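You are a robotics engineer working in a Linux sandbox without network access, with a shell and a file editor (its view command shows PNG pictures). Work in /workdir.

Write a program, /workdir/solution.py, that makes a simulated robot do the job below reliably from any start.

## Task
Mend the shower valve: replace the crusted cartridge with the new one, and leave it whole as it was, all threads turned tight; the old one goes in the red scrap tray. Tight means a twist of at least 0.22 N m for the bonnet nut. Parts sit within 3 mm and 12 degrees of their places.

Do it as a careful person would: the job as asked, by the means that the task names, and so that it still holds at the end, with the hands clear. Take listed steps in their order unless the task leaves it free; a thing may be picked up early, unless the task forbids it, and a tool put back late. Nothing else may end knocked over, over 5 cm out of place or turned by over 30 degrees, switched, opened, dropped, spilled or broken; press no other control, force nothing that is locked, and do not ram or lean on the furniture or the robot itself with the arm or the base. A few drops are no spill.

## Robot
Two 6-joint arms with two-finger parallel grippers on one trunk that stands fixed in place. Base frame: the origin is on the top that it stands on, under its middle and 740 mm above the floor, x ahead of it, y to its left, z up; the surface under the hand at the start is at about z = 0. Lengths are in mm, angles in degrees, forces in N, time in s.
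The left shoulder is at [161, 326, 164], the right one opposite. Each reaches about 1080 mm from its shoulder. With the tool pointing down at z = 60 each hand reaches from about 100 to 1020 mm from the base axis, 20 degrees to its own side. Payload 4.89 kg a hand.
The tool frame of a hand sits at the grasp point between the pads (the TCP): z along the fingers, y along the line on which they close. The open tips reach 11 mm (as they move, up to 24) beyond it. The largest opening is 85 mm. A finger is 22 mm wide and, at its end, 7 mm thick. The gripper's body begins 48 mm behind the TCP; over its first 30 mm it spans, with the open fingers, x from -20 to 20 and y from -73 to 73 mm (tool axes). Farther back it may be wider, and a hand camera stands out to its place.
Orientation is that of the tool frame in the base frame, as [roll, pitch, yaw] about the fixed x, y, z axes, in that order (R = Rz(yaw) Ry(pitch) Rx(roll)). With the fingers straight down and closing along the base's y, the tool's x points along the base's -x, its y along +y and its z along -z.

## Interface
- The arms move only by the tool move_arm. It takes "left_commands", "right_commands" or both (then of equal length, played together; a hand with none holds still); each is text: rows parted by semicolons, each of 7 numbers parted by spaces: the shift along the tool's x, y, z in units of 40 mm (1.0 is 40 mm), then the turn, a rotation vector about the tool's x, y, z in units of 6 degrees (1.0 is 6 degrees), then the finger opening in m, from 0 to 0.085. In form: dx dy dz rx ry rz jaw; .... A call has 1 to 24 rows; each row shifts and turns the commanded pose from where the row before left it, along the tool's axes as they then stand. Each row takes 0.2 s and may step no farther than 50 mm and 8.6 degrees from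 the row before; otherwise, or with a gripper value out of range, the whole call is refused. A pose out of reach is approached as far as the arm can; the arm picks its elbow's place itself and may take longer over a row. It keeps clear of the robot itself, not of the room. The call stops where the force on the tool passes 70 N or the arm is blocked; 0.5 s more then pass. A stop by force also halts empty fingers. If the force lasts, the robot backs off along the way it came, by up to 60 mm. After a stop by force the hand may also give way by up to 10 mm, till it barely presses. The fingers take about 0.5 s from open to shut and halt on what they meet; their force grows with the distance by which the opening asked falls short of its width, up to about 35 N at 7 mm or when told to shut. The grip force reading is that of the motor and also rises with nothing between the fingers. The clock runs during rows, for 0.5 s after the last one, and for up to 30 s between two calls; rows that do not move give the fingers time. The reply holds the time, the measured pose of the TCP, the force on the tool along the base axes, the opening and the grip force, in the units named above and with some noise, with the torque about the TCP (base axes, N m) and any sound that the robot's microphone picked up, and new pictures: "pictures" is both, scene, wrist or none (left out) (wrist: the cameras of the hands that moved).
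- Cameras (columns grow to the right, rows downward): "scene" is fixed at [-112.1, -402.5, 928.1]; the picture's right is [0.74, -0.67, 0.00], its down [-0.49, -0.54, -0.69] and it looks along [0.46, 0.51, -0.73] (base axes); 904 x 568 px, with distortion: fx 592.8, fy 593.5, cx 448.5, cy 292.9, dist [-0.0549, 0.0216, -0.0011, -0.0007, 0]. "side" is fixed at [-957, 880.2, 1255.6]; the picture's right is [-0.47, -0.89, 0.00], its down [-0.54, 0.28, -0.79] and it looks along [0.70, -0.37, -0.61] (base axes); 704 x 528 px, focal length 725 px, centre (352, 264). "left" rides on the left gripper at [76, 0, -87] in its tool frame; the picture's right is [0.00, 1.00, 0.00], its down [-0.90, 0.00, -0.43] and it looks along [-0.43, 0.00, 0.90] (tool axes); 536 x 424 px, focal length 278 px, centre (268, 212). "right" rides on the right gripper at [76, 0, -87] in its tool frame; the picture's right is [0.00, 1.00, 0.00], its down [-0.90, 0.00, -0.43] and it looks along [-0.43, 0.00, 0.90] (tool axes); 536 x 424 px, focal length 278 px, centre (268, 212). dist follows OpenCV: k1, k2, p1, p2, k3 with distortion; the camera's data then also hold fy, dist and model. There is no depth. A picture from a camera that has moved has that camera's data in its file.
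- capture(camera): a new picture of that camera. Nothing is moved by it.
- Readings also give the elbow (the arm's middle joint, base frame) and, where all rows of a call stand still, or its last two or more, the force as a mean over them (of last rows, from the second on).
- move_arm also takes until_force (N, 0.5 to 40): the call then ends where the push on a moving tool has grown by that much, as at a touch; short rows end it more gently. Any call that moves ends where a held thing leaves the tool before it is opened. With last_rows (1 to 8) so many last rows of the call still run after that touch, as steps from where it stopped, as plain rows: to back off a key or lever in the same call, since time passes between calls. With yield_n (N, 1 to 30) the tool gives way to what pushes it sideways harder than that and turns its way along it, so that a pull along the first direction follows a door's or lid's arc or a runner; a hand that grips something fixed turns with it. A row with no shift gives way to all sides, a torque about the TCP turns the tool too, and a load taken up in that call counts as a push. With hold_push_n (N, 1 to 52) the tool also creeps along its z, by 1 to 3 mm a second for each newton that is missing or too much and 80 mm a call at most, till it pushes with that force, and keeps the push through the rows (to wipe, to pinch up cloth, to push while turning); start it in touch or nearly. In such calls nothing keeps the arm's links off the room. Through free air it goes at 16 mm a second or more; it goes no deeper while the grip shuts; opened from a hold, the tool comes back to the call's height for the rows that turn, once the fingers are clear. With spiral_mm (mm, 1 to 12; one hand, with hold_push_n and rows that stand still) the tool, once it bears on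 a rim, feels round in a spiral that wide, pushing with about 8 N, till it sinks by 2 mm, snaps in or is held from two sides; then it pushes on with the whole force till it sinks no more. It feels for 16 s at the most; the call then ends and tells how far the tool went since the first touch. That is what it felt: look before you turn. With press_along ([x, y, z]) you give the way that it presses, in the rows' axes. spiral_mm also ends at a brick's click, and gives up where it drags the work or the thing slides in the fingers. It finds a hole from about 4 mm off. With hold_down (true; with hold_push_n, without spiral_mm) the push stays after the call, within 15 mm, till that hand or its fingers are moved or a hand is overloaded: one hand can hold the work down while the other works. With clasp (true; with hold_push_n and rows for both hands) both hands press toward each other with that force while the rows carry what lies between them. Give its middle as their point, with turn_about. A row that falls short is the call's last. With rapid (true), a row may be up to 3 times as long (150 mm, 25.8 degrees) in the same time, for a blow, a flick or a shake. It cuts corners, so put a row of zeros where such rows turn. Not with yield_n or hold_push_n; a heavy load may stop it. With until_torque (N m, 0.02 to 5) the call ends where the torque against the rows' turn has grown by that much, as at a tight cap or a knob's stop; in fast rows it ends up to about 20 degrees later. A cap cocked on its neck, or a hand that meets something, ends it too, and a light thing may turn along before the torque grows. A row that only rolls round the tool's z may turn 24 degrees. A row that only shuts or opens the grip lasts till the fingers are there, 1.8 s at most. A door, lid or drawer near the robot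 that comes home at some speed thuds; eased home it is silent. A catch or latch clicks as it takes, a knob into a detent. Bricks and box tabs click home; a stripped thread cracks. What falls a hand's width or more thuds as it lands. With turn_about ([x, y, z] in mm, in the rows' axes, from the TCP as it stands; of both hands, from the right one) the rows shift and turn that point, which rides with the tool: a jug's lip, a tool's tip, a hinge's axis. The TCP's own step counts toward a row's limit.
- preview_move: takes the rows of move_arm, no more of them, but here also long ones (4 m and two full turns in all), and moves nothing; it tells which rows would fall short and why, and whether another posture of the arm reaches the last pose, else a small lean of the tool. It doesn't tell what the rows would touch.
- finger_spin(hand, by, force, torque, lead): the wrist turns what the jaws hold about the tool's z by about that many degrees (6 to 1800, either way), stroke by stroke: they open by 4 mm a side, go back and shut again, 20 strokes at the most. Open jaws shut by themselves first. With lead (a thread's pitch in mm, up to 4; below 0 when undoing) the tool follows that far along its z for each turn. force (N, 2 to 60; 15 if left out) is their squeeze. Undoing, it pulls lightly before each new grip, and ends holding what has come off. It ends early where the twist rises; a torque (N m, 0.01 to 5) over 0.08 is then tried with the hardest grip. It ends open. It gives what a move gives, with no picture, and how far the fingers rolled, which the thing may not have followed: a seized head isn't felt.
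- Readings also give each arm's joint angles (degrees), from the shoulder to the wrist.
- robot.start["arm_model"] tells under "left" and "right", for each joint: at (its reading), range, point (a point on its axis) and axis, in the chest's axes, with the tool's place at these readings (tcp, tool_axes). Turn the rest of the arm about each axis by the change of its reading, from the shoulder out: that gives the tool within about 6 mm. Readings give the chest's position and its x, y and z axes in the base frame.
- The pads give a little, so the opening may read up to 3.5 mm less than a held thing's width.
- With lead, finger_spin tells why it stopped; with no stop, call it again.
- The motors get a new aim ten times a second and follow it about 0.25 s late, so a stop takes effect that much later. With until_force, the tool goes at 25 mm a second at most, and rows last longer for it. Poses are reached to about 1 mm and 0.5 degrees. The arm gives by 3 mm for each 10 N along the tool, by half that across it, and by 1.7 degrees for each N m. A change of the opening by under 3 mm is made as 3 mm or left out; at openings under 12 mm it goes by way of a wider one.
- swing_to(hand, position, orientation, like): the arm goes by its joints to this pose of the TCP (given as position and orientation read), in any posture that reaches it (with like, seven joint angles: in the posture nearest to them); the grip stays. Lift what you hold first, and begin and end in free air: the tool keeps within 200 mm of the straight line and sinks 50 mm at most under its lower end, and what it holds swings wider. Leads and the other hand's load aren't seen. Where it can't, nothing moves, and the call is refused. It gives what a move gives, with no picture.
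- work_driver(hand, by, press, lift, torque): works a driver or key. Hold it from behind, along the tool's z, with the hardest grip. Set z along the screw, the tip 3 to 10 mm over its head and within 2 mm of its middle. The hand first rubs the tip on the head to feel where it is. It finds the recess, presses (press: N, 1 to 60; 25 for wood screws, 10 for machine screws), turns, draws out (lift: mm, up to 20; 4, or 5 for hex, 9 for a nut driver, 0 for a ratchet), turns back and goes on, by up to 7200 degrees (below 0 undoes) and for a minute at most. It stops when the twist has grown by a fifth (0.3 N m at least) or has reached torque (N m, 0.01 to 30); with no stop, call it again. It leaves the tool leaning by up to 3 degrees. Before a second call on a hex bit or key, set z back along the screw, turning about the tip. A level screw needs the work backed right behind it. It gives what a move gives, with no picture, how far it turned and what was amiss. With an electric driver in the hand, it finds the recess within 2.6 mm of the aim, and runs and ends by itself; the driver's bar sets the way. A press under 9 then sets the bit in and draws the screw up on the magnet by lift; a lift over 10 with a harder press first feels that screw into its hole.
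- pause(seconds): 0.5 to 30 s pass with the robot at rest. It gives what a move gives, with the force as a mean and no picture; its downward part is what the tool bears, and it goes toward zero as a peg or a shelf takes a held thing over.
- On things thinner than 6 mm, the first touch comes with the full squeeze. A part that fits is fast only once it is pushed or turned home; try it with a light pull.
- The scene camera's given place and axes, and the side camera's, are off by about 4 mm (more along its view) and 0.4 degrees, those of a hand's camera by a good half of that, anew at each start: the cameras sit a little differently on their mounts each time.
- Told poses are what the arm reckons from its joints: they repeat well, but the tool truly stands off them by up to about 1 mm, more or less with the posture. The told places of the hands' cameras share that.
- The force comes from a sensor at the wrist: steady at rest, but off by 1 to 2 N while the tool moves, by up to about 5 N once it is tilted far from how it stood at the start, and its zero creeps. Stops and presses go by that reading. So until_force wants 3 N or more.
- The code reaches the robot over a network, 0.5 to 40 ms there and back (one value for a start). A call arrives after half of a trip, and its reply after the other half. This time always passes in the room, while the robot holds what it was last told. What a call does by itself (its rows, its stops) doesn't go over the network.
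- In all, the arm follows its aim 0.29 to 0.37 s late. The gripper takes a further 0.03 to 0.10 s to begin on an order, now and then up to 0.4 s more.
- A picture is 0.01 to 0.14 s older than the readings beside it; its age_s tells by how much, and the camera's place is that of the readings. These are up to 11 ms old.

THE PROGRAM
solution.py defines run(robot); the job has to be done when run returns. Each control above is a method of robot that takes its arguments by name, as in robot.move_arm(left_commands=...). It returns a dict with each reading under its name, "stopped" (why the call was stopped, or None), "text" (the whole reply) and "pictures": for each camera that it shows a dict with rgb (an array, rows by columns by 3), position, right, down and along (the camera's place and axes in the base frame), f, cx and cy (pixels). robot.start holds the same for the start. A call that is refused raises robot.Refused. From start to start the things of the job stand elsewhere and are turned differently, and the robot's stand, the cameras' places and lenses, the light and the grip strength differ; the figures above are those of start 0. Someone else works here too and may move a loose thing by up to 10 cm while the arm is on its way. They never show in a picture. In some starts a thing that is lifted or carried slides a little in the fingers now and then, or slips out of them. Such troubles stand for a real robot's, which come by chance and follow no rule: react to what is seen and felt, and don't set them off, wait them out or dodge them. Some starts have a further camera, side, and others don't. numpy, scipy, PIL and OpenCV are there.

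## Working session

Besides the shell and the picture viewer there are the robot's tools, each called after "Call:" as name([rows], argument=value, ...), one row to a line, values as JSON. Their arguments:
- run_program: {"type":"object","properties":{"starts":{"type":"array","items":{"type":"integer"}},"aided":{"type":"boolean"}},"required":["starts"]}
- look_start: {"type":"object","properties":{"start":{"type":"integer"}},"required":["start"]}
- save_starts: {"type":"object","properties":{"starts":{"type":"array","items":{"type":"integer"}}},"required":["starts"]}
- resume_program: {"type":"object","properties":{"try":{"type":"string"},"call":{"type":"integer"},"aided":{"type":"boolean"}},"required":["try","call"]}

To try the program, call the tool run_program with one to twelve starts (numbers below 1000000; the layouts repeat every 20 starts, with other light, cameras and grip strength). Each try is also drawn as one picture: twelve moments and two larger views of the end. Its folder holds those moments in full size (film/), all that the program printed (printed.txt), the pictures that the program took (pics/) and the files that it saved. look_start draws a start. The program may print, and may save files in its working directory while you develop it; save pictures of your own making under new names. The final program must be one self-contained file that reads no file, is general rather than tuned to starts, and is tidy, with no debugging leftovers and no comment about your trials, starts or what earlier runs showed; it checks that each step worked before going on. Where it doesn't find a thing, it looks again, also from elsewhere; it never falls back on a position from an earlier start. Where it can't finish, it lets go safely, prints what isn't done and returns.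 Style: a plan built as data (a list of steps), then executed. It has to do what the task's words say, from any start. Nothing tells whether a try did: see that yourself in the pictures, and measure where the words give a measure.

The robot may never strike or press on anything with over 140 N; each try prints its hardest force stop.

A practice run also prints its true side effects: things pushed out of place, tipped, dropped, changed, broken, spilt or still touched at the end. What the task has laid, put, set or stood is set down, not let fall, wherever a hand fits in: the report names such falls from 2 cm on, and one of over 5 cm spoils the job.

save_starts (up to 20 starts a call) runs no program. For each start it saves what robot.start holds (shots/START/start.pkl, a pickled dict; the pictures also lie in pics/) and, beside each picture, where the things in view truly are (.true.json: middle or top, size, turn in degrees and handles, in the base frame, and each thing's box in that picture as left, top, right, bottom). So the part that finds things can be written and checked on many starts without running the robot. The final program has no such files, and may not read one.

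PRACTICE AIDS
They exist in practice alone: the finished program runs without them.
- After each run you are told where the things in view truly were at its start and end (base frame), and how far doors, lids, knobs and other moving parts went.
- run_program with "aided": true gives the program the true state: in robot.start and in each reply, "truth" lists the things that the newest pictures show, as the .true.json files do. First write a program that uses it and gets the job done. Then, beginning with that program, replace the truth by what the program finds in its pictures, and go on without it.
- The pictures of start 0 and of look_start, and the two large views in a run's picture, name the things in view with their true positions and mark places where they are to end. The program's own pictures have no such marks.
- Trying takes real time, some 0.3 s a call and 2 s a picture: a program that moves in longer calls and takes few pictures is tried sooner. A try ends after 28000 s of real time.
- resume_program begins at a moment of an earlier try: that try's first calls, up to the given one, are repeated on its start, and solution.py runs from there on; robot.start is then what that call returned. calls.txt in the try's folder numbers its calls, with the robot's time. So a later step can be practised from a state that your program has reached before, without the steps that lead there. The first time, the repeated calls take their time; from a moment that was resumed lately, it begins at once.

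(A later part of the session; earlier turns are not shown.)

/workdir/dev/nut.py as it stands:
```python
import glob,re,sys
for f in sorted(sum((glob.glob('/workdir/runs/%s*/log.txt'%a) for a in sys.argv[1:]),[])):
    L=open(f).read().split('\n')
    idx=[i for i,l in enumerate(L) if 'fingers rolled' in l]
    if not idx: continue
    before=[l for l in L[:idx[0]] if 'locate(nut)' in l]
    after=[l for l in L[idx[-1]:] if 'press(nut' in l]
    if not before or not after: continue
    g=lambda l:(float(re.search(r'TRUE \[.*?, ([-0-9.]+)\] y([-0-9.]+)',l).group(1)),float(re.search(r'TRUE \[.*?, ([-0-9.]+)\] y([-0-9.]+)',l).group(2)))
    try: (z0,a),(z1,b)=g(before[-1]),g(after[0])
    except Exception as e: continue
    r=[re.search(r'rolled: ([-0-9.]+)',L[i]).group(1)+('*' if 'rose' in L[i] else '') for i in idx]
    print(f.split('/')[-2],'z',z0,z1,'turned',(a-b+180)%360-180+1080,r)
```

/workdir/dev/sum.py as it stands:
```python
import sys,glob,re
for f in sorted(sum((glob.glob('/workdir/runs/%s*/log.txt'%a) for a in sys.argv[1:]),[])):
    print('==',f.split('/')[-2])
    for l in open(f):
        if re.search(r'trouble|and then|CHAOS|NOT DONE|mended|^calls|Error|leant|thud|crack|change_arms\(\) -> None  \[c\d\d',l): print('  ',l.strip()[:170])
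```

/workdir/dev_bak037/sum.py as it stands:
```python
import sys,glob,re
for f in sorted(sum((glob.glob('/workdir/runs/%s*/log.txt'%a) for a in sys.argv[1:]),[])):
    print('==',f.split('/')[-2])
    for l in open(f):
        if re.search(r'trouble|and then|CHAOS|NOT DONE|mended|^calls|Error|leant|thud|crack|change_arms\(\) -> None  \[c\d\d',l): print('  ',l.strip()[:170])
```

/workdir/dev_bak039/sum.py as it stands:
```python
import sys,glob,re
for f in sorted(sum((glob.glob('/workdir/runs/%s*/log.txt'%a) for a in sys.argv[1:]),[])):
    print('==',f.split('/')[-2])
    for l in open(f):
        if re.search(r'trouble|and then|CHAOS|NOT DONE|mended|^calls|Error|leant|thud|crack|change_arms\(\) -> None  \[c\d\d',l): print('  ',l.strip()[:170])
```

```bash
cd /workdir && python3 dev/sum.py 051 | head -120; ls runs/051_start206; grep -n -i "force\|blocked" runs/051_start206/calls.txt | grep -v until | head
```

```text
== 051_start200
   trouble: stopped in row 8 (left hand): the held thing left the tool; the commanded pose is now the measured one
   trouble: no way to the handle
   change_arms() -> None  [c125 v36 0.0s]
   trouble: the handle is not to be seen
   change_arms() -> None  [c205 v60 0.0s]
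   trouble: no way to the handle
   change_arms() -> None  [c299 v88 0.1s]
   trouble: the handle is not to be seen
   change_arms() -> None  [c375 v110 0.0s]
   trouble: no way to the handle
   change_arms() -> None  [c478 v140 0.1s]
   trouble: the handle is not to be seen
   change_arms() -> None  [c578 v170 0.0s]
   trouble: no way to the handle
   change_arms() -> None  [c678 v199 0.1s]
   trouble: the handle is not to be seen
   change_arms() -> None  [c758 v223 0.0s]
   NOT DONE: take the handle off; take the sleeve off; unscrew the bonnet nut; put the crusted cartridge in the scrap tray; put the new cartridge in; screw the bonnet nut on
   calls 769 time 2542.8 cpu 2178
== 051_start201
   the valve is mended
   calls 408 time 742.4 cpu 37
== 051_start202
   trouble: the new cartridge has slid in the fingers
   trouble: stopped in row 4 (left hand): the held thing left the tool; the commanded pose is now the measured one
   the valve is mended
   calls 479 time 830.0 cpu 43
== 051_start203
   trouble: the sleeve has slid in the fingers
   trouble: stopped in row 1 (left hand): the held thing left the tool; the commanded pose is now the measured one
   the valve is mended
   calls 483 time 844.2 cpu 42
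== 051_start204
   the valve is mended
   calls 447 time 741.3 cpu 49
== 051_start205
   the valve is mended
   calls 414 time 766.7 cpu 37
== 051_start206
   trouble: stopped in row 11 (left hand): the held thing left the tool; the commanded pose is now the measured one
   the valve is mended
   calls 499 time 858.0 cpu 71
== 051_start207
   trouble: stopped in row 7 (left hand): the held thing left the tool; the commanded pose is now the measured one
   trouble: the handle has slid in the fingers
   the valve is mended
   calls 541 time 993.5 cpu 139
== 051_start208
   trouble: the arm fell short
   the valve is mended
   calls 465 time 783.4 cpu 44
== 051_start209
   the valve is mended
   calls 443 time 786.8 cpu 41
== 051_start210
   the valve is mended
   calls 412 time 774.8 cpu 39
== 051_start211
   trouble: stopped in row 1 (left hand): the held thing left the tool; the commanded pose is now the measured one
   the valve is mended
   calls 470 time 761.5 cpu 47
calls.txt
case015.pkl
case017.pkl
case024.pkl
case026.pkl
case032.pkl
case034.pkl
case041.pkl
case048.pkl
case050.pkl
case057.pkl
case061.pkl
case070.pkl
case073.pkl
case080.pkl
case082.pkl
case088.pkl
case092.pkl
case098.pkl
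case100.pkl
case106.pkl
film
film.png
log.txt
park017.pkl
park026.pkl
park034.pkl
park041.pkl
park050.pkl
pics
printed.txt
solution.py
v001.pkl
v002.pkl
v003.pkl
v004.pkl
v005.pkl
v006.pkl
v007.pkl
v008.pkl
v009.pkl
v010.pkl
v011.pkl
v012.pkl
v013.pkl
v014.pkl
v015.pkl
v016.pkl
v017.pkl
v018.pkl
v019.pkl
v020.pkl
v021.pkl
v022.pkl
v023.pkl
v024.pkl
v025.pkl
v026.pkl
v027.pkl
v028.pkl
v029.pkl
v030.pkl
v031.pkl
v032.pkl
v033.pkl
v034.pkl
v035.pkl
v036.pkl
v037.pkl
v038.pkl
v039.pkl
v040.pkl
v041.pkl
v042.pkl
v043.pkl
v044.pkl
v045.pkl
v046.pkl
v047.pkl
v048.pkl
v049.pkl
v050.pkl
v051.pkl
v052.pkl
v053.pkl
v054.pkl
v055.pkl
v056.pkl
v057.pkl
v058.pkl
v059.pkl
v060.pkl
v061.pkl
v062.pkl
v063.pkl
v064.pkl
v065.pkl
v066.pkl
v067.pkl
v068.pkl
v069.pkl
v070.pkl
v071.pkl
v072.pkl
v073.pkl
v074.pkl
v075.pkl
v076.pkl
v077.pkl
v078.pkl
v079.pkl
v080.pkl
v081.pkl
v082.pkl
v083.pkl
v084.pkl
v085.pkl
v086.pkl
v087.pkl
v088.pkl
v089.pkl
v090.pkl
v091.pkl
v092.pkl
v093.pkl
v094.pkl
v095.pkl
v096.pkl
v097.pkl
v098.pkl
v099.pkl
v100.pkl
v101.pkl
v102.pkl
v103.pkl
v104.pkl
v105.pkl
v106.pkl
```

```bash
cd /workdir && cat dev/log.py dev/spy.py; grep -n -i "70 N\|passed\|stopped\|blocked" runs/051_start206/log.txt | head -20
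```

```text
# ---- dev logging --------------------------------------------------------------------------------
import traceback, sys, builtins
LOG=[]
def print(*a,**k):
    LOG.append(' '.join(map(str,a))); open('log.txt','a').write(LOG[-1]+'\n')
TN={'handle':'lever handle','sleeve':'trim sleeve','nut':'bonnet nut','old cartridge':'crusted cartridge','new cartridge':'new cartridge','tray':'red scrap tray'}
def fmt(x):
    if isinstance(x,np.ndarray) and x.shape==(4,4): return '<%.1f %.1f %.1f y%.0f t%.0f>'%(*x[:3,3],yaw_of(x),tilt_of(x))
    if isinstance(x,np.ndarray): return str(x) if x.size<7 else 'arr'
    if isinstance(x,float): return '%.2f'%x
    if isinstance(x,tuple): return '('+', '.join(map(fmt,x))+')'
    if isinstance(x,list): return '[%d]'%len(x)
    if isinstance(x,View): return 'view'
    return str(x)
def tr(job,name):
    t=job.robot.truth.get(TN.get(name))
    return '' if not t else 'TRUE %s y%s t%s'%(t.get('centre') or t.get('top'),wrap(t['yaw']+90),t.get('tilt'))
def trace(cls,meth,extra=None):
    f=getattr(cls,meth)
    def g(self,*a,**k):
        t=time.process_time(); c=self.robot.calls; old=self.robot.tag
        if meth in('locate','gauge','confirm','tour','calibrate'): self.robot.tag=meth+' '+(a[0] if a and isinstance(a[0],str) else str(getattr(self,'held','') or ''))
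        try: r=f(self,*a,**k)
        except Trouble: print('    %s(%s) raised, calls %d-%d'%(meth,', '.join(map(fmt,a)),c,self.robot.calls), extra(self,a,None) if extra else ''); raise
        finally: self.robot.tag=old
        print('    %s(%s) -> %s  [c%d v%d %.1fs]'%(meth,', '.join(map(fmt,a)),fmt(r),self.robot.calls,self.robot.n,time.process_time()-t), extra(self,a,r) if extra else '')
        return r
    setattr(cls,meth,g)
trace(Watcher,'locate',lambda s,a,r:('mid %s '%middle_of(a[0],r) if r is not None else '')+tr(s,a[0]))
trace(Watcher,'recognise',lambda s,a,r:'v%d'%s.robot.n); trace(Watcher,'find_large'); trace(Watcher,'change_arms')
trace(Watcher,'calibrate',lambda s,a,r:fmt(s.places['valve'])+' mount %s'%(s.arm.mount[:3,3]-[75.6,0,-86.4]))
trace(Watcher,'map_bench',lambda s,a,r:([tuple(int(v) for v in p[:2]) for p in r],[float(w[1][0]) for w in s.room.walls]))
trace(Handler,'choose_grasps',lambda s,a,r:r and 'tool '+fmt(r[0][0]@r[0][1]@DOWN)+' w%d'%r[0][2])
trace(Handler,'unscrew'); trace(Handler,'let_go')
trace(Handler,'lower',lambda s,a,r:'at '+fmt(s.arm.pose@s.hold)+' F %s'%s.arm.force)
trace(Job,'press',lambda s,a,r:tr(s,a[0])); trace(Job,'spin',lambda s,a,r:fmt(s.arm.pose@DOWN))
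_held_pose=held_pose
def held_pose(shape,pose,view):
    kept,(score,seen)=r=_held_pose(shape,pose,view); D=inv(pose)@seen
    d=(apply(seen,[shape.middle])[0]-apply(pose,[shape.middle])[0])@view.tool[:3,:3]
    if kept<.75 or score>kept+.05: print('      held %.2f %.2f moved %s tilt %.1f w %.1f v%d'%(kept,score,d,tilt_of(D),view.arm.width,view.arm.robot.n), fmt(pose))
    return r
_look=Watcher.look
_gauge=Handler.gauge
def gauge(self):
    self.robot.tag='gauge '+self.held; return _gauge(self)
Handler.gauge=gauge
_confirm=Watcher.confirm
def confirm(self,name,view,within):
    score,pose=self.refit(name,self.places[name],[view],(2,2,.05,.05,.05,2)); d=norm(middle_of(name,pose)-middle_of(name,self.places[name]))
    if score<.72 or d>within*.6: print('      confirm %s %.2f %.1f v%d'%(name,score,d,self.robot.n),tr(self,name))
    return _confirm(self,name,view,within)
Watcher.confirm=confirm
_travel=Watcher.travel
def travel(self,goal,load=None,onward=()):
    t=time.process_time(); r=_travel(self,goal,load,onward)
    if not r or time.process_time()-t>1.5: print('      travel',r,fmt(self.arm.aim@DOWN),'->',fmt(goal@DOWN),'%.1fs'%(time.process_time()-t))
    return r
Watcher.travel=travel
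_recover=recover
def recover(job,trouble):
    if not isinstance(trouble,Trouble): print('Error',''.join(traceback.format_exception(trouble)))
    _recover(job,trouble)
_run=run
def run(robot):
    robot=Spy(robot); t=time.process_time()
    try: _run(robot)
    except Exception: print(traceback.format_exc()); builtins.print(LOG[-1][-150:])
    print('calls',robot.calls,'time',robot.time,'cpu %.0f'%(time.process_time()-t))
    builtins.print(LOG[-2][:80],'|',LOG[-1],'| troubles',sum('trouble:' in l for l in LOG))

_recog=Watcher.recognise
def recognise(self,name,centre,views):
    r=_recog(self,name,centre,views); n=self.robot.n
    if name in PARTS: pickle.dump(dict(name=name,centre=centre,nums=list(range(n-len(views)+1,n+1)),places=dict(self.places),solids=dict(self.room.solids),side=self.arm.side,mount=self.arm.mount,idle=self.idle.aim,truth=self.robot.truth.get(TN[name]),result=r,fallen=name in self.fallen),open('case%03d.pkl'%n,'wb'))
    return r
Watcher.recognise=recognise
_park=Handler.parking
def parking(self,name,pose):
    pickle.dump(dict(name=name,pose=pose,bench=self.bench,places=dict(self.places),solids=dict(self.room.solids),walls=self.room.walls,side=self.arm.side,aim=self.arm.aim,idle=self.idle.aim),open('park%03d.pkl'%self.robot.n,'wb'))
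    return _park(self,name,pose)
Handler.parking=parking
trace(Handler,'drag',lambda s,a,r:fmt(s.places[a[0]])+' F %s'%s.arm.force)
_line=Arm.line
def line(self,goal,step=35.0,**o):
    r=_line(self,goal,step,**o)
    if sys._getframe(1).f_code.co_name=='drag': print('      drag line',r,fmt(self.pose@DOWN),fmt(goal@DOWN),self.force,self.width)
    return r
Arm.line=line


# ---- development only -------------------------------------------------------------------------
import pickle, time
np.set_printoptions(precision=2, suppress=True, linewidth=160)
class Spy:
    def __init__(s, robot):
        s.r, s.start, s.Refused, s.n, s.tag, s.truth, s.time = robot, robot.start, robot.Refused, 0, '', {}, 0
        s.note(robot.start); s.calls = 0; s.hook = None
    def note(s, rep):
        for t in rep.get('truth') or []: s.truth[t['name']] = t
        s.time = rep.get('time', s.time)
    def __getattr__(s, name):
        def call(**kw):
            rep = getattr(s.r, name)(**kw); s.note(rep); s.calls += 1
            for cam, pic in (rep.get('pictures') or {}).items():
                if cam in ('left', 'right') and cam + '_position' in rep:
                    s.n += 1
                    d = dict(png=cv2.imencode('.png', pic['rgb'][:, :, ::-1])[1], cam=cam, tag=s.tag, truth=rep.get('truth'), call=s.calls,
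                             p=rep[cam + '_position'], o=rep[cam + '_orientation'], w=rep[cam + '_gripper_width'], f=pic['f'], cx=pic['cx'], cy=pic['cy'])
                    pickle.dump(d, open('v%03d.pkl' % s.n, 'wb'))
            if 'text' in rep and name != 'preview_move':
                extra = [l for l in rep['text'].split('\n') if not l.startswith(('left_', 'right_', 'chest', 'time', 'left joints', 'right joints', 'stopped in row', 'taken', 'stops so far', 'head pan'))]
                if extra: print('   [%d %.0fs %s]' % (s.calls, s.time, name), ' | '.join(extra)[:230])
            if s.hook: s.hook(name, rep)
            return rep
        return call
27:  trouble: stopped in row 11 (left hand): the held thing left the tool; the commanded pose is now the measured one
84:   [416 741s finger_spin] fingers rolled: 29.0 | strokes: 2 | stopped: the twist at the wrist rose to the torque asked for
86:   [418 744s finger_spin] stopped: the force on the tool passed its limit at 70 N (the readings are from after the stop); the commanded pose is now the measured one | fingers rolled: 0.0 | strokes: 0
88:   [420 756s finger_spin] fingers rolled: 3.0 | strokes: 2 | stopped: the twist at the wrist rose to the torque asked for
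```

```bash
cd /workdir && sed -n 70,100p runs/051_start206/log.txt; sed -n 410,424p runs/051_start206/calls.txt | cut -c1-300; grep -l "passed its limit" runs/0[345]*/log.txt; grep -h "passed its limit" runs/0[45]*/log.txt | cut -c1-200
```

```text
    recognise(new cartridge, [309.63  90.07  36.  ], [3]) -> (0.91, <310.0 90.3 36.8 y1 t0>)  [c372 v80 0.1s] v80
    locate(new cartridge) -> <309.6 90.1 36.0 y0 t0>  [c372 v80 0.3s] mid [307.88  90.07  77.2 ] TRUE [308.0, 90.0, 77.0] y1.0 t0
    choose_grasps(new cartridge, <309.6 90.1 36.0 y0 t0>, [1]) -> [9]  [c372 v80 0.1s] tool <309.6 90.1 92.0 y0 t0> w35
    press(new cartridge, <309.6 90.1 36.0 y0 t0>) -> 35.30  [c377 v80 0.1s] TRUE [308.0, 90.0, 77.0] y1.0 t0
screw the bonnet nut on tight
    recognise(nut, [464.99 112.14   0.  ], [2]) -> (0.90, <465.3 112.3 1.4 y1 t0>)  [c383 v82 0.0s] v82
    locate(nut) -> <465.7 112.5 0.0 y0 t0>  [c383 v82 0.3s] mid [465.66 112.54  16.15] TRUE [465.0, 112.0, 16.0] y1.0 t0
    choose_grasps(nut, <465.7 112.5 0.0 y0 t0>, [12]) -> [22]  [c383 v82 0.3s] tool <465.7 112.5 25.0 y45 t0> w54
    lower(55.00, 10) -> True  [c399 v86 0.0s] at <310.5 90.8 60.2 y0 t0> F [0.9 0.9 0.2]
    recognise(nut, [309.63  90.07  60.  ], [2]) -> (0.90, <310.6 90.2 61.8 y-0 t1>)  [c407 v88 0.0s] v88
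    locate(nut) -> <309.6 90.1 61.8 y0 t0>  [c407 v88 0.2s] mid [309.63  90.07  77.99] TRUE [310.0, 90.0, 76.0] y1.0 t0
    choose_grasps(nut, <309.6 90.1 61.8 y0 t0>, [1]) -> [22]  [c407 v88 0.1s] tool <309.6 90.1 86.8 y-30 t0> w54
   [414 718s finger_spin] fingers rolled: 1060.0 | strokes: 7
    spin(<309.6 90.1 61.8 y0 t0>, 1800, 0.33) -> False  [c415 v90 0.0s] <310.0 90.6 81.8 y170 t0>
   [416 741s finger_spin] fingers rolled: 29.0 | strokes: 2 | stopped: the twist at the wrist rose to the torque asked for
    spin(<309.6 90.1 61.8 y0 t0>, 1800, 0.33) -> True  [c417 v90 0.0s] <310.0 90.1 81.7 y12 t0>
   [418 744s finger_spin] stopped: the force on the tool passed its limit at 70 N (the readings are from after the stop); the commanded pose is now the measured one | fingers rolled: 0.0 | strokes: 0
    spin(<309.6 90.1 61.8 y0 t0>, 30, 0.70) -> False  [c419 v90 0.0s] <310.0 90.1 81.3 y12 t0>
   [420 756s finger_spin] fingers rolled: 3.0 | strokes: 2 | stopped: the twist at the wrist rose to the torque asked for
    spin(<309.6 90.1 61.8 y0 t0>, 15, 0.33) -> True  [c421 v90 0.0s] <310.0 89.8 81.5 y-1 t0>
    choose_grasps(nut, <309.6 90.1 61.8 y0 t0>, [1]) -> [22]  [c422 v90 0.1s] tool <309.6 90.1 86.8 y0 t0> w54
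    press(nut, <309.6 90.1 61.8 y0 t0>) -> 55.13  [c427 v90 0.1s] TRUE [310.0, 90.0, 71.0] y-18.0 t0
put the sleeve back
    recognise(sleeve, [473.96 346.07   0.  ], [2]) -> (0.86, <473.7 345.5 1.0 y30 t1>)  [c433 v92 0.0s] v92
    locate(sleeve) -> <474.4 346.1 0.0 y30 t0>  [c433 v92 0.3s] mid [474.41 346.1   22.15] TRUE [474.0, 346.0, 22.0] y-116.0 t0
    choose_grasps(sleeve, <474.4 346.1 0.0 y30 t0>, [12]) -> [22]  [c433 v92 0.3s] tool <474.4 346.1 30.0 y90 t0> w60
      held 0.74 0.74 moved [ 0.8   0.05 -0.73] tilt 1.7 w 59.6 v95 <475.3 346.1 21.6 y30 t0>
    lower(46.00, 10) -> True  [c449 v96 0.0s] at <310.2 89.9 51.4 y-0 t0> F [-1.7  0.3  1.4]
    recognise(sleeve, [309.63  90.07  51.  ], [2]) -> (0.90, <309.9 89.6 51.9 y-1 t1>)  [c457 v98 0.0s] v98
    locate(sleeve) -> <309.6 90.1 50.0 y0 t0>  [c457 v98 0.2s] mid [309.63  90.07  72.15] TRUE [310.0, 90.0, 73.0] y-146.0 t0
    choose_grasps(sleeve, <309.6 90.1 50.0 y0 t0>, [1]) -> [22]  [c457 v98 0.1s] tool <309.6 90.1 80.0 y-30 t0> w60
410 650.5 s move_arm
411 651.3 s move_arm
412 655.1 s move_arm
413 655.9 s move_arm
414 718.4 s finger_spin
415 719.2 s move_arm
416 741.2 s finger_spin
417 742.7 s move_arm
418 743.5 s finger_spin
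419 744.3 s move_arm
420 756.5 s finger_spin
421 757.3 s move_arm
422 759.4 s move_arm
423 759.5 s preview_move
424 760.6 s move_arm
runs/031_start10/log.txt
runs/031_start11/log.txt
runs/038_start15/log.txt
runs/051_start206/log.txt
   [418 744s finger_spin] stopped: the force on the tool passed its limit at 70 N (the readings are from after the stop); the commanded pose is now the measured one | fingers rolled: 0.0 | strokes: 0
```

```bash
cd /workdir && for d in runs/051_start20[1-5] runs/051_start20[7-9]; do echo $d; grep -A1 "finger_spin" $d/log.txt | grep -v "^--" | cut -c1-150; done; python3 dev/nut.py 051
```

```text
runs/051_start201
   [325 610s finger_spin] fingers rolled: 1077.0 | strokes: 8 | stopped: the twist at the wrist rose to the torque asked for
    spin(<309.9 -10.0 61.4 y-0 t0>, 1800, 0.33) -> True  [c326 v75 0.0s] <310.0 -10.3 81.6 y-119 t0>
   [327 623s finger_spin] fingers rolled: 6.0 | strokes: 2 | stopped: the twist at the wrist rose to the torque asked for
    spin(<309.9 -10.0 61.4 y-0 t0>, 30, 0.70) -> True  [c328 v75 0.0s] <310.1 -10.1 81.7 y-132 t0>
   [329 637s finger_spin] fingers rolled: 0.0 | strokes: 2 | stopped: the twist at the wrist rose to the torque asked for
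    spin(<309.9 -10.0 61.4 y-0 t0>, 15, 0.33) -> True  [c330 v75 0.0s] <310.2 -9.9 81.2 y-133 t0>
runs/051_start202
   [395 692s finger_spin] fingers rolled: 1078.0 | strokes: 8 | stopped: the twist at the wrist rose to the torque asked for
    spin(<310.0 -9.6 61.9 y0 t0>, 1800, 0.33) -> True  [c396 v93 0.0s] <309.9 -10.2 80.8 y-83 t0>
   [397 705s finger_spin] fingers rolled: 0.0 | strokes: 2 | stopped: the twist at the wrist rose to the torque asked for
    spin(<310.0 -9.6 61.9 y0 t0>, 30, 0.70) -> True  [c398 v93 0.0s] <310.1 -9.5 80.5 y-84 t0>
   [399 719s finger_spin] fingers rolled: 0.0 | strokes: 2 | stopped: the twist at the wrist rose to the torque asked for
    spin(<310.0 -9.6 61.9 y0 t0>, 15, 0.33) -> True  [c400 v93 0.0s] <310.1 -9.8 80.5 y-84 t0>
runs/051_start203
   [348 610s finger_spin] fingers rolled: 890.0 | strokes: 6
    spin(<260.1 -60.2 61.1 y0 t0>, 1800, 0.33) -> False  [c349 v75 0.0s] <259.7 -60.1 82.7 y160 t0>
   [350 644s finger_spin] fingers rolled: 199.0 | strokes: 4 | stopped: the twist at the wrist rose to the torque asked for
    spin(<260.1 -60.2 61.1 y0 t0>, 1800, 0.33) -> True  [c351 v75 0.0s] <260.2 -60.0 81.5 y-50 t0>
   [352 657s finger_spin] fingers rolled: 0.0 | strokes: 2 | stopped: the twist at the wrist rose to the torque asked for
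    spin(<260.1 -60.2 61.1 y0 t0>, 30, 0.70) -> True  [c353 v75 0.0s] <260.1 -59.9 81.3 y-52 t0>
   [354 670s finger_spin] fingers rolled: 0.0 | strokes: 2 | stopped: the twist at the wrist rose to the torque asked for
    spin(<260.1 -60.2 61.1 y0 t0>, 15, 0.33) -> True  [c355 v75 0.0s] <260.1 -60.4 81.3 y-51 t0>
runs/051_start204
   [364 609s finger_spin] fingers rolled: 1047.0 | strokes: 8 | stopped: the twist at the wrist rose to the torque asked for
    spin(<310.0 190.0 61.4 y0 t0>, 1800, 0.33) -> True  [c365 v75 0.0s] <309.9 189.8 82.1 y-107 t0>
   [366 622s finger_spin] fingers rolled: 15.0 | strokes: 2 | stopped: the twist at the wrist rose to the torque asked for
    spin(<310.0 190.0 61.4 y0 t0>, 30, 0.70) -> True  [c367 v75 0.0s] <309.6 189.6 82.8 y-125 t0>
   [368 635s finger_spin] fingers rolled: 0.0 | strokes: 2 | stopped: the twist at the wrist rose to the torque asked for
    spin(<310.0 190.0 61.4 y0 t0>, 15, 0.33) -> True  [c369 v75 0.0s] <309.7 189.6 82.5 y-125 t0>
runs/051_start205
   [327 600s finger_spin] fingers rolled: 920.0 | strokes: 6
    spin(<310.6 190.4 61.1 y0 t0>, 1800, 0.33) -> False  [c328 v75 0.0s] <310.3 190.3 82.4 y-170 t0>
   [329 627s finger_spin] fingers rolled: 126.0 | strokes: 3 | stopped: the twist at the wrist rose to the torque asked for
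    spin(<310.6 190.4 61.1 y0 t0>, 1800, 0.33) -> True  [c330 v75 0.0s] <310.6 190.2 81.9 y-106 t0>
   [331 642s finger_spin] fingers rolled: 7.0 | strokes: 2 | stopped: the twist at the wrist rose to the torque asked for
    spin(<310.6 190.4 61.1 y0 t0>, 30, 0.70) -> True  [c332 v75 0.0s] <310.5 190.0 82.4 y-125 t0>
   [333 654s finger_spin] fingers rolled: 0.0 | strokes: 2 | stopped: the twist at the wrist rose to the torque asked for
    spin(<310.6 190.4 61.1 y0 t0>, 15, 0.33) -> True  [c334 v75 0.0s] <310.3 190.3 82.6 y-126 t0>
runs/051_start207
   [424 813s finger_spin] fingers rolled: 1045.0 | strokes: 8 | stopped: the twist at the wrist rose to the torque asked for
    spin(<310.1 -9.9 61.8 y-0 t0>, 1800, 0.33) -> True  [c425 v100 0.0s] <309.9 -10.3 82.0 y-136 t0>
   [426 826s finger_spin] fingers rolled: 0.0 | strokes: 2 | stopped: the twist at the wrist rose to the torque asked for
    spin(<310.1 -9.9 61.8 y-0 t0>, 30, 0.70) -> True  [c427 v100 0.0s] <310.1 -10.1 82.2 y-137 t0>
   [428 839s finger_spin] fingers rolled: 0.0 | strokes: 2 | stopped: the twist at the wrist rose to the torque asked for
    spin(<310.1 -9.9 61.8 y-0 t0>, 15, 0.33) -> True  [c429 v100 0.0s] <309.8 -9.7 81.2 y-137 t0>
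runs/051_start208
   [379 621s finger_spin] fingers rolled: 990.0 | strokes: 7
    spin(<309.8 139.8 61.6 y0 t0>, 1800, 0.33) -> False  [c380 v75 0.0s] <309.3 140.1 82.3 y-180 t0>
   [381 646s finger_spin] fingers rolled: 103.0 | strokes: 3 | stopped: the twist at the wrist rose to the torque asked for
    spin(<309.8 139.8 61.6 y0 t0>, 1800, 0.33) -> True  [c382 v75 0.0s] <310.2 139.3 81.2 y-55 t0>
   [383 660s finger_spin] fingers rolled: 0.0 | strokes: 2 | stopped: the twist at the wrist rose to the torque asked for
    spin(<309.8 139.8 61.6 y0 t0>, 30, 0.70) -> True  [c384 v75 0.0s] <309.8 140.1 81.4 y-56 t0>
   [385 674s finger_spin] fingers rolled: 0.0 | strokes: 2 | stopped: the twist at the wrist rose to the torque asked for
    spin(<309.8 139.8 61.6 y0 t0>, 15, 0.33) -> True  [c386 v75 0.0s] <309.5 140.2 81.6 y-55 t0>
runs/051_start209
   [357 614s finger_spin] fingers rolled: 890.0 | strokes: 6
    spin(<309.9 -109.8 61.5 y0 t0>, 1800, 0.33) -> False  [c358 v75 0.0s] <309.8 -109.7 81.9 y160 t0>
   [359 649s finger_spin] fingers rolled: 203.0 | strokes: 4 | stopped: the twist at the wrist rose to the torque asked for
    spin(<309.9 -109.8 61.5 y0 t0>, 1800, 0.33) -> True  [c360 v75 0.0s] <309.9 -109.8 80.8 y-55 t0>
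   [361 664s finger_spin] fingers rolled: 30.0 | strokes: 2
    spin(<309.9 -109.8 61.5 y0 t0>, 30, 0.70) -> False  [c362 v75 0.0s] <309.8 -110.2 81.0 y-84 t0>
   [363 677s finger_spin] fingers rolled: 0.0 | strokes: 2 | stopped: the twist at the wrist rose to the torque asked for
    spin(<309.9 -109.8 61.5 y0 t0>, 15, 0.33) -> True  [c364 v75 0.0s] <309.8 -110.1 81.4 y-85 t0>
051_start201 z 76.0 71.0 turned 1105.0 ['1077.0*', '6.0*', '0.0*']
051_start202 z 76.0 71.0 turned 1104.0 ['1078.0*', '0.0*', '0.0*']
051_start203 z 76.0 71.0 turned 1106.0 ['890.0', '199.0*', '0.0*', '0.0*']
051_start204 z 76.0 71.0 turned 1100.0 ['1047.0*', '15.0*', '0.0*']
051_start205 z 76.0 71.0 turned 1100.0 ['920.0', '126.0*', '7.0*', '0.0*']
051_start206 z 76.0 71.0 turned 1099.0 ['1060.0', '29.0*', '0.0', '3.0*']
051_start207 z 76.0 71.0 turned 1100.0 ['1045.0*', '0.0*', '0.0*']
051_start208 z 76.0 71.0 turned 1104.0 ['990.0', '103.0*', '0.0*', '0.0*']
051_start209 z 76.0 71.0 turned 1105.0 ['890.0', '203.0*', '30.0', '0.0*']
051_start210 z 76.0 71.0 turned 1100.0 ['900.0', '193.0*', '30.0', '0.0*']
051_start211 z 76.0 71.0 turned 1104.0 ['1078.0*', '30.0', '0.0*']
```

```bash
cd /workdir && grep -B3 -A2 "passed its limit" runs/031_start10/log.txt runs/031_start11/log.txt runs/038_start15/log.txt | cut -c1-260; cat runs/051_start206/printed.txt | tail -5; sed -n 1,200p runs/051_start200/log.txt | cut -c1-230 | head -150
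```

```text
runs/031_start10/log.txt-   [342 627s finger_spin] fingers rolled: 1080.0 | strokes: 7
runs/031_start10/log.txt-   [344 650s finger_spin] fingers rolled: 12.0 | strokes: 2 | stopped: the twist at the wrist rose to the torque asked for
runs/031_start10/log.txt-    resists_twist() raised, calls 345-346 TRUE [260.0, 140.0, 71.0] y-48.0 t0
runs/031_start10/log.txt:  trouble: stopped in row 1 (left hand): the force on the tool passed its limit at 70 N (the readings are from after the stop); the commanded pose is now the measured one
runs/031_start10/log.txt-    let_go() -> None  [c349 v82 0.0s] 
runs/031_start10/log.txt-    recognise(nut, [259.81 140.18  61.46], [2]) -> (0.89, <260.1 139.9 56.2 y0 t0>)  [c355 v84 0.0s] v84
--
runs/031_start11/log.txt-    recognise(nut, [309.58  39.42  55.  ], [2]) -> (0.90, <310.0 39.3 56.0 y-1 t1>)  [c201 v59 0.0s] v59
runs/031_start11/log.txt-    locate(nut) -> <309.6 39.4 55.0 y-0 t0>  [c201 v59 0.3s] mid [309.58  39.42  71.15] TRUE [310.0, 40.0, 71.0] y0.0 t0
runs/031_start11/log.txt-    choose_grasps(nut, <309.6 39.4 55.0 y-0 t0>, [60]) -> [22]  [c201 v59 1.3s] tool <309.6 39.4 80.0 y15 t0> w54
runs/031_start11/log.txt:  trouble: stopped in row 1 (left hand): the force on the tool passed its limit at 70 N (the readings are from after the stop); the commanded pose is now the measured one
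runs/031_start11/log.txt-    let_go() -> None  [c211 v61 0.0s] 
runs/031_start11/log.txt-    recognise(nut, [309.58  39.42  55.  ], [2]) -> (0.89, <309.8 39.3 56.1 y-1 t1>)  [c217 v63 0.0s] v63
--
runs/038_start15/log.txt-    locate(handle) -> <310.5 -10.2 97.5 y-0 t0>  [c56 v17 0.2s] mid [283.05 -10.14 113.8 ] TRUE [282.0, -10.0, 113.0] y0.0 t2
runs/038_start15/log.txt-    choose_grasps(handle, <310.5 -10.2 97.5 y-0 t0>, [60]) -> [9]  [c56 v17 0.6s] tool <310.5 -10.2 125.5 y-0 t0> w36
runs/038_start15/log.txt-  CHAOS plan {np.str_('nut on'), np.str_('new cartridge on'), np.str_('handle on')}
runs/038_start15/log.txt:  trouble: stopped in row 18 (left hand): the force on the tool passed its limit at 70 N (the readings are from after the stop); the commanded pose is now the measured one
runs/038_start15/log.txt-    let_go() -> None  [c73 v20 0.0s] 
runs/038_start15/log.txt-    recognise(handle, [310.1 -10.  135. ], [2]) -> (0.72, <327.8 -25.7 67.9 y0 t90>)  [c79 v22 52.6s] v22
the valve is mended | calls 499 time 858.0 cpu 71 | troubles 1
clear the idle arm away
    change_arms() -> None  [c4 v0 0.0s] 
find the valve and the scrap tray
    map_bench([4]) -> [1]  [c16 v4 0.1s] ([(190, -6)], [-694.0, -584.0])
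    find_large(valve, [4]) -> (0.70, <210.5 191.7 -0.6 y-0 t0>)  [c16 v4 5.4s] 
    find_large(tray, [4]) -> (0.80, <240.4 429.3 -0.4 y14 t0>)  [c16 v4 3.5s] 
    find_large(leaflet, [4]) -> (0.94, <413.9 61.8 0.5 y14 t0>)  [c16 v4 1.0s] 
    calibrate([4]) -> [4]  [c28 v8 1.0s] <209.7 190.3 0.0 y0 t0> mount [ 0.74 -0.41 -2.56]
    map_bench([4]) -> [1]  [c28 v8 0.4s] ([(189, -7)], [-694.0, -592.0])
find the new cartridge
    map_bench([4], new cartridge) -> [1]  [c40 v12 0.3s] ([(188, -9)], [-694.0, -592.0])
    recognise(new cartridge, [188.92  -9.23   0.  ], [3]) -> (0.79, <190.5 -6.5 0.3 y-47 t0>)  [c49 v15 12.8s] v15
    locate(new cartridge) -> <190.5 -6.5 0.0 y-47 t0>  [c49 v15 13.7s] mid [189.32  -5.23  41.2 ] TRUE [189.0, -6.0, 41.0] y-47.0 t0
take the handle off
    recognise(handle, [209.7  190.34  97.5 ], [2]) -> (0.88, <209.5 189.5 98.1 y0 t2>)  [c56 v17 0.0s] v17
    locate(handle) -> <209.7 190.3 97.5 y0 t0>  [c56 v17 0.2s] mid [182.2  190.22 113.8 ] TRUE [182.0, 190.0, 113.0] y0.0 t2
    choose_grasps(handle, <209.7 190.3 97.5 y0 t0>, [84]) -> [8]  [c56 v17 0.6s] tool <209.7 190.3 125.5 y0 t0> w36
  trouble: stopped in row 8 (left hand): the held thing left the tool; the commanded pose is now the measured one
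    let_go() -> None  [c68 v19 0.0s] 
    recognise(handle, [209.5 190.  135.7], [2]) -> (0.58, <157.2 218.7 19.5 y3 t88>)  [c74 v21 48.2s] v21
    recognise(handle, [157.2  218.73  19.52], [2]) -> (0.69, <46.5 320.9 17.0 y60 t87>)  [c80 v23 49.8s] v23
    map_bench([4], handle) -> [0]  [c92 v27 0.3s] ([], [-694.0, -592.0])
    map_bench([7], handle) -> [3]  [c114 v34 0.5s] ([(23, 309), (43, -24), (412, 721)], [-694.0, -592.0])
    recognise(handle, [ 23.04 309.76   0.  ], [2]) -> (0.88, <45.6 323.2 18.1 y77 t90>)  [c121 v36 5.5s] v36
    locate(handle) -> <45.6 323.2 18.1 y77 t90>  [c121 v36 105.9s] mid [ 15.52 313.54  13.29] TRUE [13.0, 313.0, 13.0] y78.0 t90
    choose_grasps(handle, <45.6 323.2 18.1 y77 t90>, [540], False) -> [0]  [c121 v36 0.4s] []
  trouble: no way to the handle
    let_go() -> None  [c123 v36 0.0s] 
    change_arms() -> None  [c125 v36 0.0s] 
    calibrate() -> [3]  [c134 v39 0.4s] <210.1 190.1 0.0 y0 t0> mount [-1.68  0.71  0.88]
    recognise(handle, [ 45.63 323.15  18.06], [2]) -> (0.60, <140.2 280.4 30.0 y-87 t90>)  [c141 v41 43.6s] v41
    recognise(handle, [140.25 280.42  30.  ], [2]) -> (0.74, <36.0 292.0 17.8 y-98 t90>)  [c148 v43 50.6s] v43
    map_bench([4], handle) -> [0]  [c160 v47 0.3s] ([], [-694.0, -600.0])
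    map_bench([5], handle) -> [1]  [c176 v52 0.4s] ([(20, 309)], [-694.0, -592.0])
    recognise(handle, [ 20.44 309.33   0.  ], [2]) -> (0.53, <149.4 160.3 18.0 y-3 t90>)  [c182 v54 37.3s] v54
    recognise(handle, [210.11 190.1    0.  ], [2]) -> (0.49, <360.1 249.3 14.4 y4 t29>)  [c188 v56 55.1s] v56
    recognise(handle, [240.37 429.31   0.  ], [2]) -> (0.63, <222.4 302.1 32.2 y1 t178>)  [c195 v58 53.2s] v58
    recognise(handle, [222.38 302.07  32.21], [2]) -> (0.73, <45.4 323.1 18.3 y81 t91>)  [c201 v60 57.6s] v60
    locate(handle) raised, calls 134-201 TRUE [13.0, 313.0, 13.0] y78.0 t90
  trouble: the handle is not to be seen
    let_go() -> None  [c203 v60 0.0s] 
    change_arms() -> None  [c205 v60 0.0s] 
    calibrate() -> [3]  [c214 v63 0.4s] <209.8 190.4 0.0 y0 t0> mount [ 0.61 -0.95 -2.53]
    recognise(handle, [ 45.63 323.15  18.06], [2]) -> (0.56, <34.6 276.8 18.0 y-103 t90>)  [c221 v65 41.2s] v65
    map_bench([4], handle) -> [0]  [c233 v69 0.3s] ([], [-694.0, -592.0])
    map_bench([7], handle) -> [3]  [c255 v76 0.5s] ([(23, 309), (51, -11), (412, 718)], [-694.0, -592.0])
    recognise(handle, [ 23.04 309.76   0.  ], [2]) -> (0.71, <45.7 323.0 18.1 y77 t90>)  [c263 v78 39.7s] v78
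    recognise(handle, [ 51.2 -11.2   0. ], [2]) -> (0.60, <132.5 137.7 32.8 y-93 t180>)  [c269 v80 17.9s] v80
    recognise(handle, [132.53 137.69  32.84], [2]) -> (0.44, <134.5 101.1 31.5 y93 t177>)  [c275 v82 37.3s] v82
    recognise(handle, [412.  718.5   0. ], [2]) -> (0.37, <415.0 709.8 17.9 y-77 t90>)  [c282 v84 3.1s] v84
    recognise(handle, [209.84 190.37   0.  ], [2]) -> (0.49, <361.6 251.6 12.8 y2 t28>)  [c288 v86 55.0s] v86
    recognise(handle, [240.37 429.31   0.  ], [2]) -> (0.52, <158.8 441.4 22.0 y-76 t90>)  [c294 v88 47.2s] v88
    locate(handle) -> <45.7 323.0 18.1 y77 t90>  [c294 v88 244.9s] mid [ 15.6  313.29  13.29] TRUE [13.0, 313.0, 13.0] y78.0 t90
    choose_grasps(handle, <45.7 323.0 18.1 y77 t90>, [540], False) -> [0]  [c294 v88 0.4s] []
    drag(handle, <45.7 323.0 18.1 y77 t90>) raised, calls 294-294 <45.7 323.0 18.1 y77 t90> F [ 0.6 -0.3  0. ]
  trouble: no way to the handle
    let_go() -> None  [c296 v88 0.0s] 
    change_arms() -> None  [c299 v88 0.1s] 
    calibrate() -> [3]  [c308 v91 0.4s] <210.0 190.2 0.0 y0 t0> mount [-1.93  0.67  0.77]
    recognise(handle, [ 45.68 323.02  18.06], [2]) -> (0.54, <150.7 167.6 18.0 y-2 t90>)  [c317 v93 48.8s] v93
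    map_bench([4], handle) -> [0]  [c329 v97 0.4s] ([], [-694.0, -592.0])
    map_bench([5], handle) -> [1]  [c345 v102 0.4s] ([(21, 309)], [-694.0, -592.0])
    recognise(handle, [ 21.85 309.54   0.  ], [2]) -> (0.53, <149.5 160.5 17.9 y-3 t90>)  [c351 v104 42.3s] v104
    recognise(handle, [209.99 190.2    0.  ], [2]) -> (0.47, <344.2 247.9 10.5 y58 t41>)  [c357 v106 61.7s] v106
    recognise(handle, [240.37 429.31   0.  ], [2]) -> (0.63, <195.3 303.3 44.2 y-151 t129>)  [c364 v108 55.1s] v108
    recognise(handle, [195.28 303.32  44.2 ], [2]) -> (0.71, <46.2 322.9 18.8 y69 t89>)  [c371 v110 61.6s] v110
    locate(handle) raised, calls 308-371 TRUE [13.0, 313.0, 13.0] y78.0 t90
  trouble: the handle is not to be seen
    let_go() -> None  [c373 v110 0.0s] 
    change_arms() -> None  [c375 v110 0.0s] 
    calibrate() -> [3]  [c384 v113 0.4s] <209.6 190.4 0.0 y0 t0> mount [ 0.72 -0.98 -2.68]
    recognise(handle, [ 45.68 323.02  18.06], [2]) -> (0.57, <34.9 277.0 18.0 y-102 t90>)  [c391 v115 38.3s] v115
    map_bench([4], handle) -> [1]  [c403 v119 0.4s] ([(40, -140)], [-694.0, -592.0])
    recognise(handle, [  40. -140.    0.], [2]) -> (0.26, <57.2 -12.0 32.6 y-143 t180>)  [c409 v121 7.2s] v121
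    map_bench([7], handle) -> [3]  [c431 v128 0.6s] ([(23, 309), (-16, 732), (411, 717)], [-702.0, -592.0])
    recognise(handle, [ 23.04 309.76   0.  ], [2]) -> (0.73, <45.4 323.4 18.0 y77 t90>)  [c439 v130 39.5s] v130
    recognise(handle, [-16. 732.   0.], [2]) -> (0.35, <71.5 868.0 32.6 y1 t180>)  [c447 v132 3.0s] v132
    recognise(handle, [411.2  717.87   0.  ], [2]) -> (0.36, <428.7 724.7 17.9 y9 t90>)  [c454 v134 3.1s] v134
    recognise(handle, [209.63 190.42   0.  ], [2]) -> (0.71, <41.6 323.7 17.3 y89 t92>)  [c460 v136 56.7s] v136
    recognise(handle, [ 41.64 323.71  17.32], [2]) -> (0.61, <46.0 321.6 17.7 y122 t94>)  [c467 v138 41.6s] v138
    recognise(handle, [240.37 429.31   0.  ], [2]) -> (0.51, <159.7 439.9 21.9 y-74 t90>)  [c473 v140 48.9s] v140
    locate(handle) -> <45.4 323.4 18.0 y77 t90>  [c473 v140 243.5s] mid [ 15.35 313.66  13.27] TRUE [13.0, 313.0, 13.0] y78.0 t90
    choose_grasps(handle, <45.4 323.4 18.0 y77 t90>, [540], False) -> [0]  [c473 v140 0.4s] []
  trouble: no way to the handle
    let_go() -> None  [c475 v140 0.0s] 
    change_arms() -> None  [c478 v140 0.1s] 
    calibrate() -> [3]  [c488 v143 0.5s] <210.1 190.1 0.0 y0 t0> mount [-1.8   0.71  0.83]
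    recognise(handle, [ 45.42 323.42  18.04], [2]) -> (0.63, <143.0 280.7 30.0 y-87 t90>)  [c495 v145 43.4s] v145
    recognise(handle, [142.96 280.72  29.98], [2]) -> (0.71, <37.6 307.9 31.6 y-180 t170>)  [c502 v147 52.7s] v147
    map_bench([4], handle) -> [1]  [c514 v151 0.3s] ([(220, 56)], [-702.0, -592.0])
    recognise(handle, [220.  56.   0.], [2]) -> (0.60, <238.8 97.3 12.6 y-104 t95>)  [c520 v153 37.7s] v153
    map_bench([5], handle) -> [2]  [c536 v158 0.4s] ([(20, 309), (54, -12)], [-694.0, -592.0])
    recognise(handle, [ 20.44 309.33   0.  ], [2]) -> (0.53, <149.1 161.8 18.1 y-3 t90>)  [c542 v160 36.2s] v160
    recognise(handle, [ 54. -12.   0.], [2]) -> (0.59, <133.7 143.1 31.8 y-93 t178>)  [c549 v162 18.4s] v162
    recognise(handle, [133.71 143.15  31.79], [2]) -> (0.59, <151.3 276.9 17.9 y1 t90>)  [c555 v164 38.2s] v164
    recognise(handle, [210.1  190.12   0.  ], [2]) -> (0.52, <206.9 273.4 40.5 y178 t134>)  [c561 v166 56.3s] v166
    recognise(handle, [240.37 429.31   0.  ], [2]) -> (0.59, <231.1 280.3 11.2 y-142 t93>)  [c567 v168 51.2s] v168
    recognise(handle, [231.08 280.28  11.16], [2]) -> (0.58, <276.3 282.0 18.0 y-90 t90>)  [c574 v170 61.7s] v170
    locate(handle) raised, calls 488-574 TRUE [13.0, 313.0, 13.0] y78.0 t90
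  trouble: the handle is not to be seen
    let_go() -> None  [c576 v170 0.0s] 
    change_arms() -> None  [c578 v170 0.0s] 
    calibrate() -> [4]  [c591 v174 0.5s] <209.5 190.3 0.0 y0 t0> mount [ 0.71 -1.12 -2.41]
    recognise(handle, [ 45.42 323.42  18.04], [2]) -> (0.56, <45.8 323.5 20.3 y81 t90>)  [c599 v176 42.8s] v176
    map_bench([4], handle) -> [0]  [c611 v180 0.3s] ([], [-694.0, -592.0])
    map_bench([7], handle) -> [3]  [c633 v187 0.6s] ([(23, 309), (43, -24), (411, 717)], [-694.0, -592.0])
    recognise(handle, [ 23.04 309.76   0.  ], [2]) -> (0.71, <45.8 323.3 18.1 y77 t90>)  [c641 v189 37.9s] v189
    recognise(handle, [ 43.2 -24.    0. ], [2]) -> (0.55, <145.5 141.2 36.0 y-31 t105>)  [c647 v191 17.1s] v191
    recognise(handle, [145.53 141.15  35.97], [2]) -> (0.60, <151.1 274.2 18.0 y1 t90>)  [c653 v193 48.2s] v193
    recognise(handle, [411.73 717.33   0.  ], [2]) -> (0.38, <407.8 741.5 17.8 y95 t90>)  [c661 v195 3.4s] v195
    recognise(handle, [209.47 190.34   0.  ], [2]) -> (0.48, <362.4 249.7 12.2 y-1 t28>)  [c667 v197 60.4s] v197
    recognise(handle, [240.37 429.31   0.  ], [2]) -> (0.45, <355.4 270.1 17.1 y-28 t61>)  [c673 v199 50.8s] v199
    locate(handle) -> <45.8 323.3 18.1 y77 t90>  [c673 v199 264.4s] mid [ 15.7  313.55  13.3 ] TRUE [13.0, 313.0, 13.0] y78.0 t90
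    choose_grasps(handle, <45.8 323.3 18.1 y77 t90>, [540], False) -> [0]  [c673 v199 0.5s] []
    drag(handle, <45.8 323.3 18.1 y77 t90>) raised, calls 673-673 <45.8 323.3 18.1 y77 t90> F [ 0.3 -0.4  0.8]
  trouble: no way to the handle
    let_go() -> None  [c675 v199 0.0s] 
    change_arms() -> None  [c678 v199 0.1s] 
    calibrate() -> [3]  [c687 v202 0.5s] <209.9 190.1 0.0 y-0 t0> mount [-1.75  0.73  0.89]
    recognise(handle, [ 45.77 323.3   18.1 ], [2]) -> (0.55, <150.4 169.2 18.0 y-2 t90>)  [c696 v204 48.1s] v204
    map_bench([4], handle) -> [0]  [c708 v208 0.3s] ([], [-694.0, -592.0])
    map_bench([5], handle) -> [1]  [c724 v213 0.4s] ([(22, 309)], [-694.0, -592.0])
    recognise(handle, [ 22.72 309.76   0.  ], [2]) -> (0.56, <152.3 214.0 13.7 y-142 t92>)  [c730 v215 39.8s] v215
    recognise(handle, [152.34 214.01  13.69], [2]) -> (0.79, <38.8 327.4 13.3 y76 t90>)  [c736 v217 54.1s] v217
    recognise(handle, [209.89 190.09   0.  ], [2]) -> (0.54, <207.0 271.3 42.2 y178 t134>)  [c742 v219 56.7s] v219
    recognise(handle, [240.37 429.31   0.  ], [2]) -> (0.67, <152.1 283.9 17.9 y-91 t90>)  [c748 v221 50.5s] v221
    recognise(handle, [152.15 283.93  17.93], [2]) -> (0.82, <45.0 322.1 18.0 y72 t90>)  [c754 v223 5.0s] v223
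    locate(handle) raised, calls 687-754 TRUE [13.0, 313.0, 13.0] y78.0 t90
  trouble: the handle is not to be seen
    let_go() -> None  [c756 v223 0.0s] 
    change_arms() -> None  [c758 v223 0.0s] 
    calibrate() -> [3]  [c767 v226 0.5s] <209.6 190.5 0.0 y0 t0> mount [ 0.87 -0.89 -2.66]
NOT DONE: take the handle off; take the sleeve off; unscrew the bonnet nut; put the crusted cartridge in the scrap tray; put the new cartridge in; screw the bonnet nut on tight; put the sleeve back; put the handle back
calls 769 time 2542.8 cpu 2178
```

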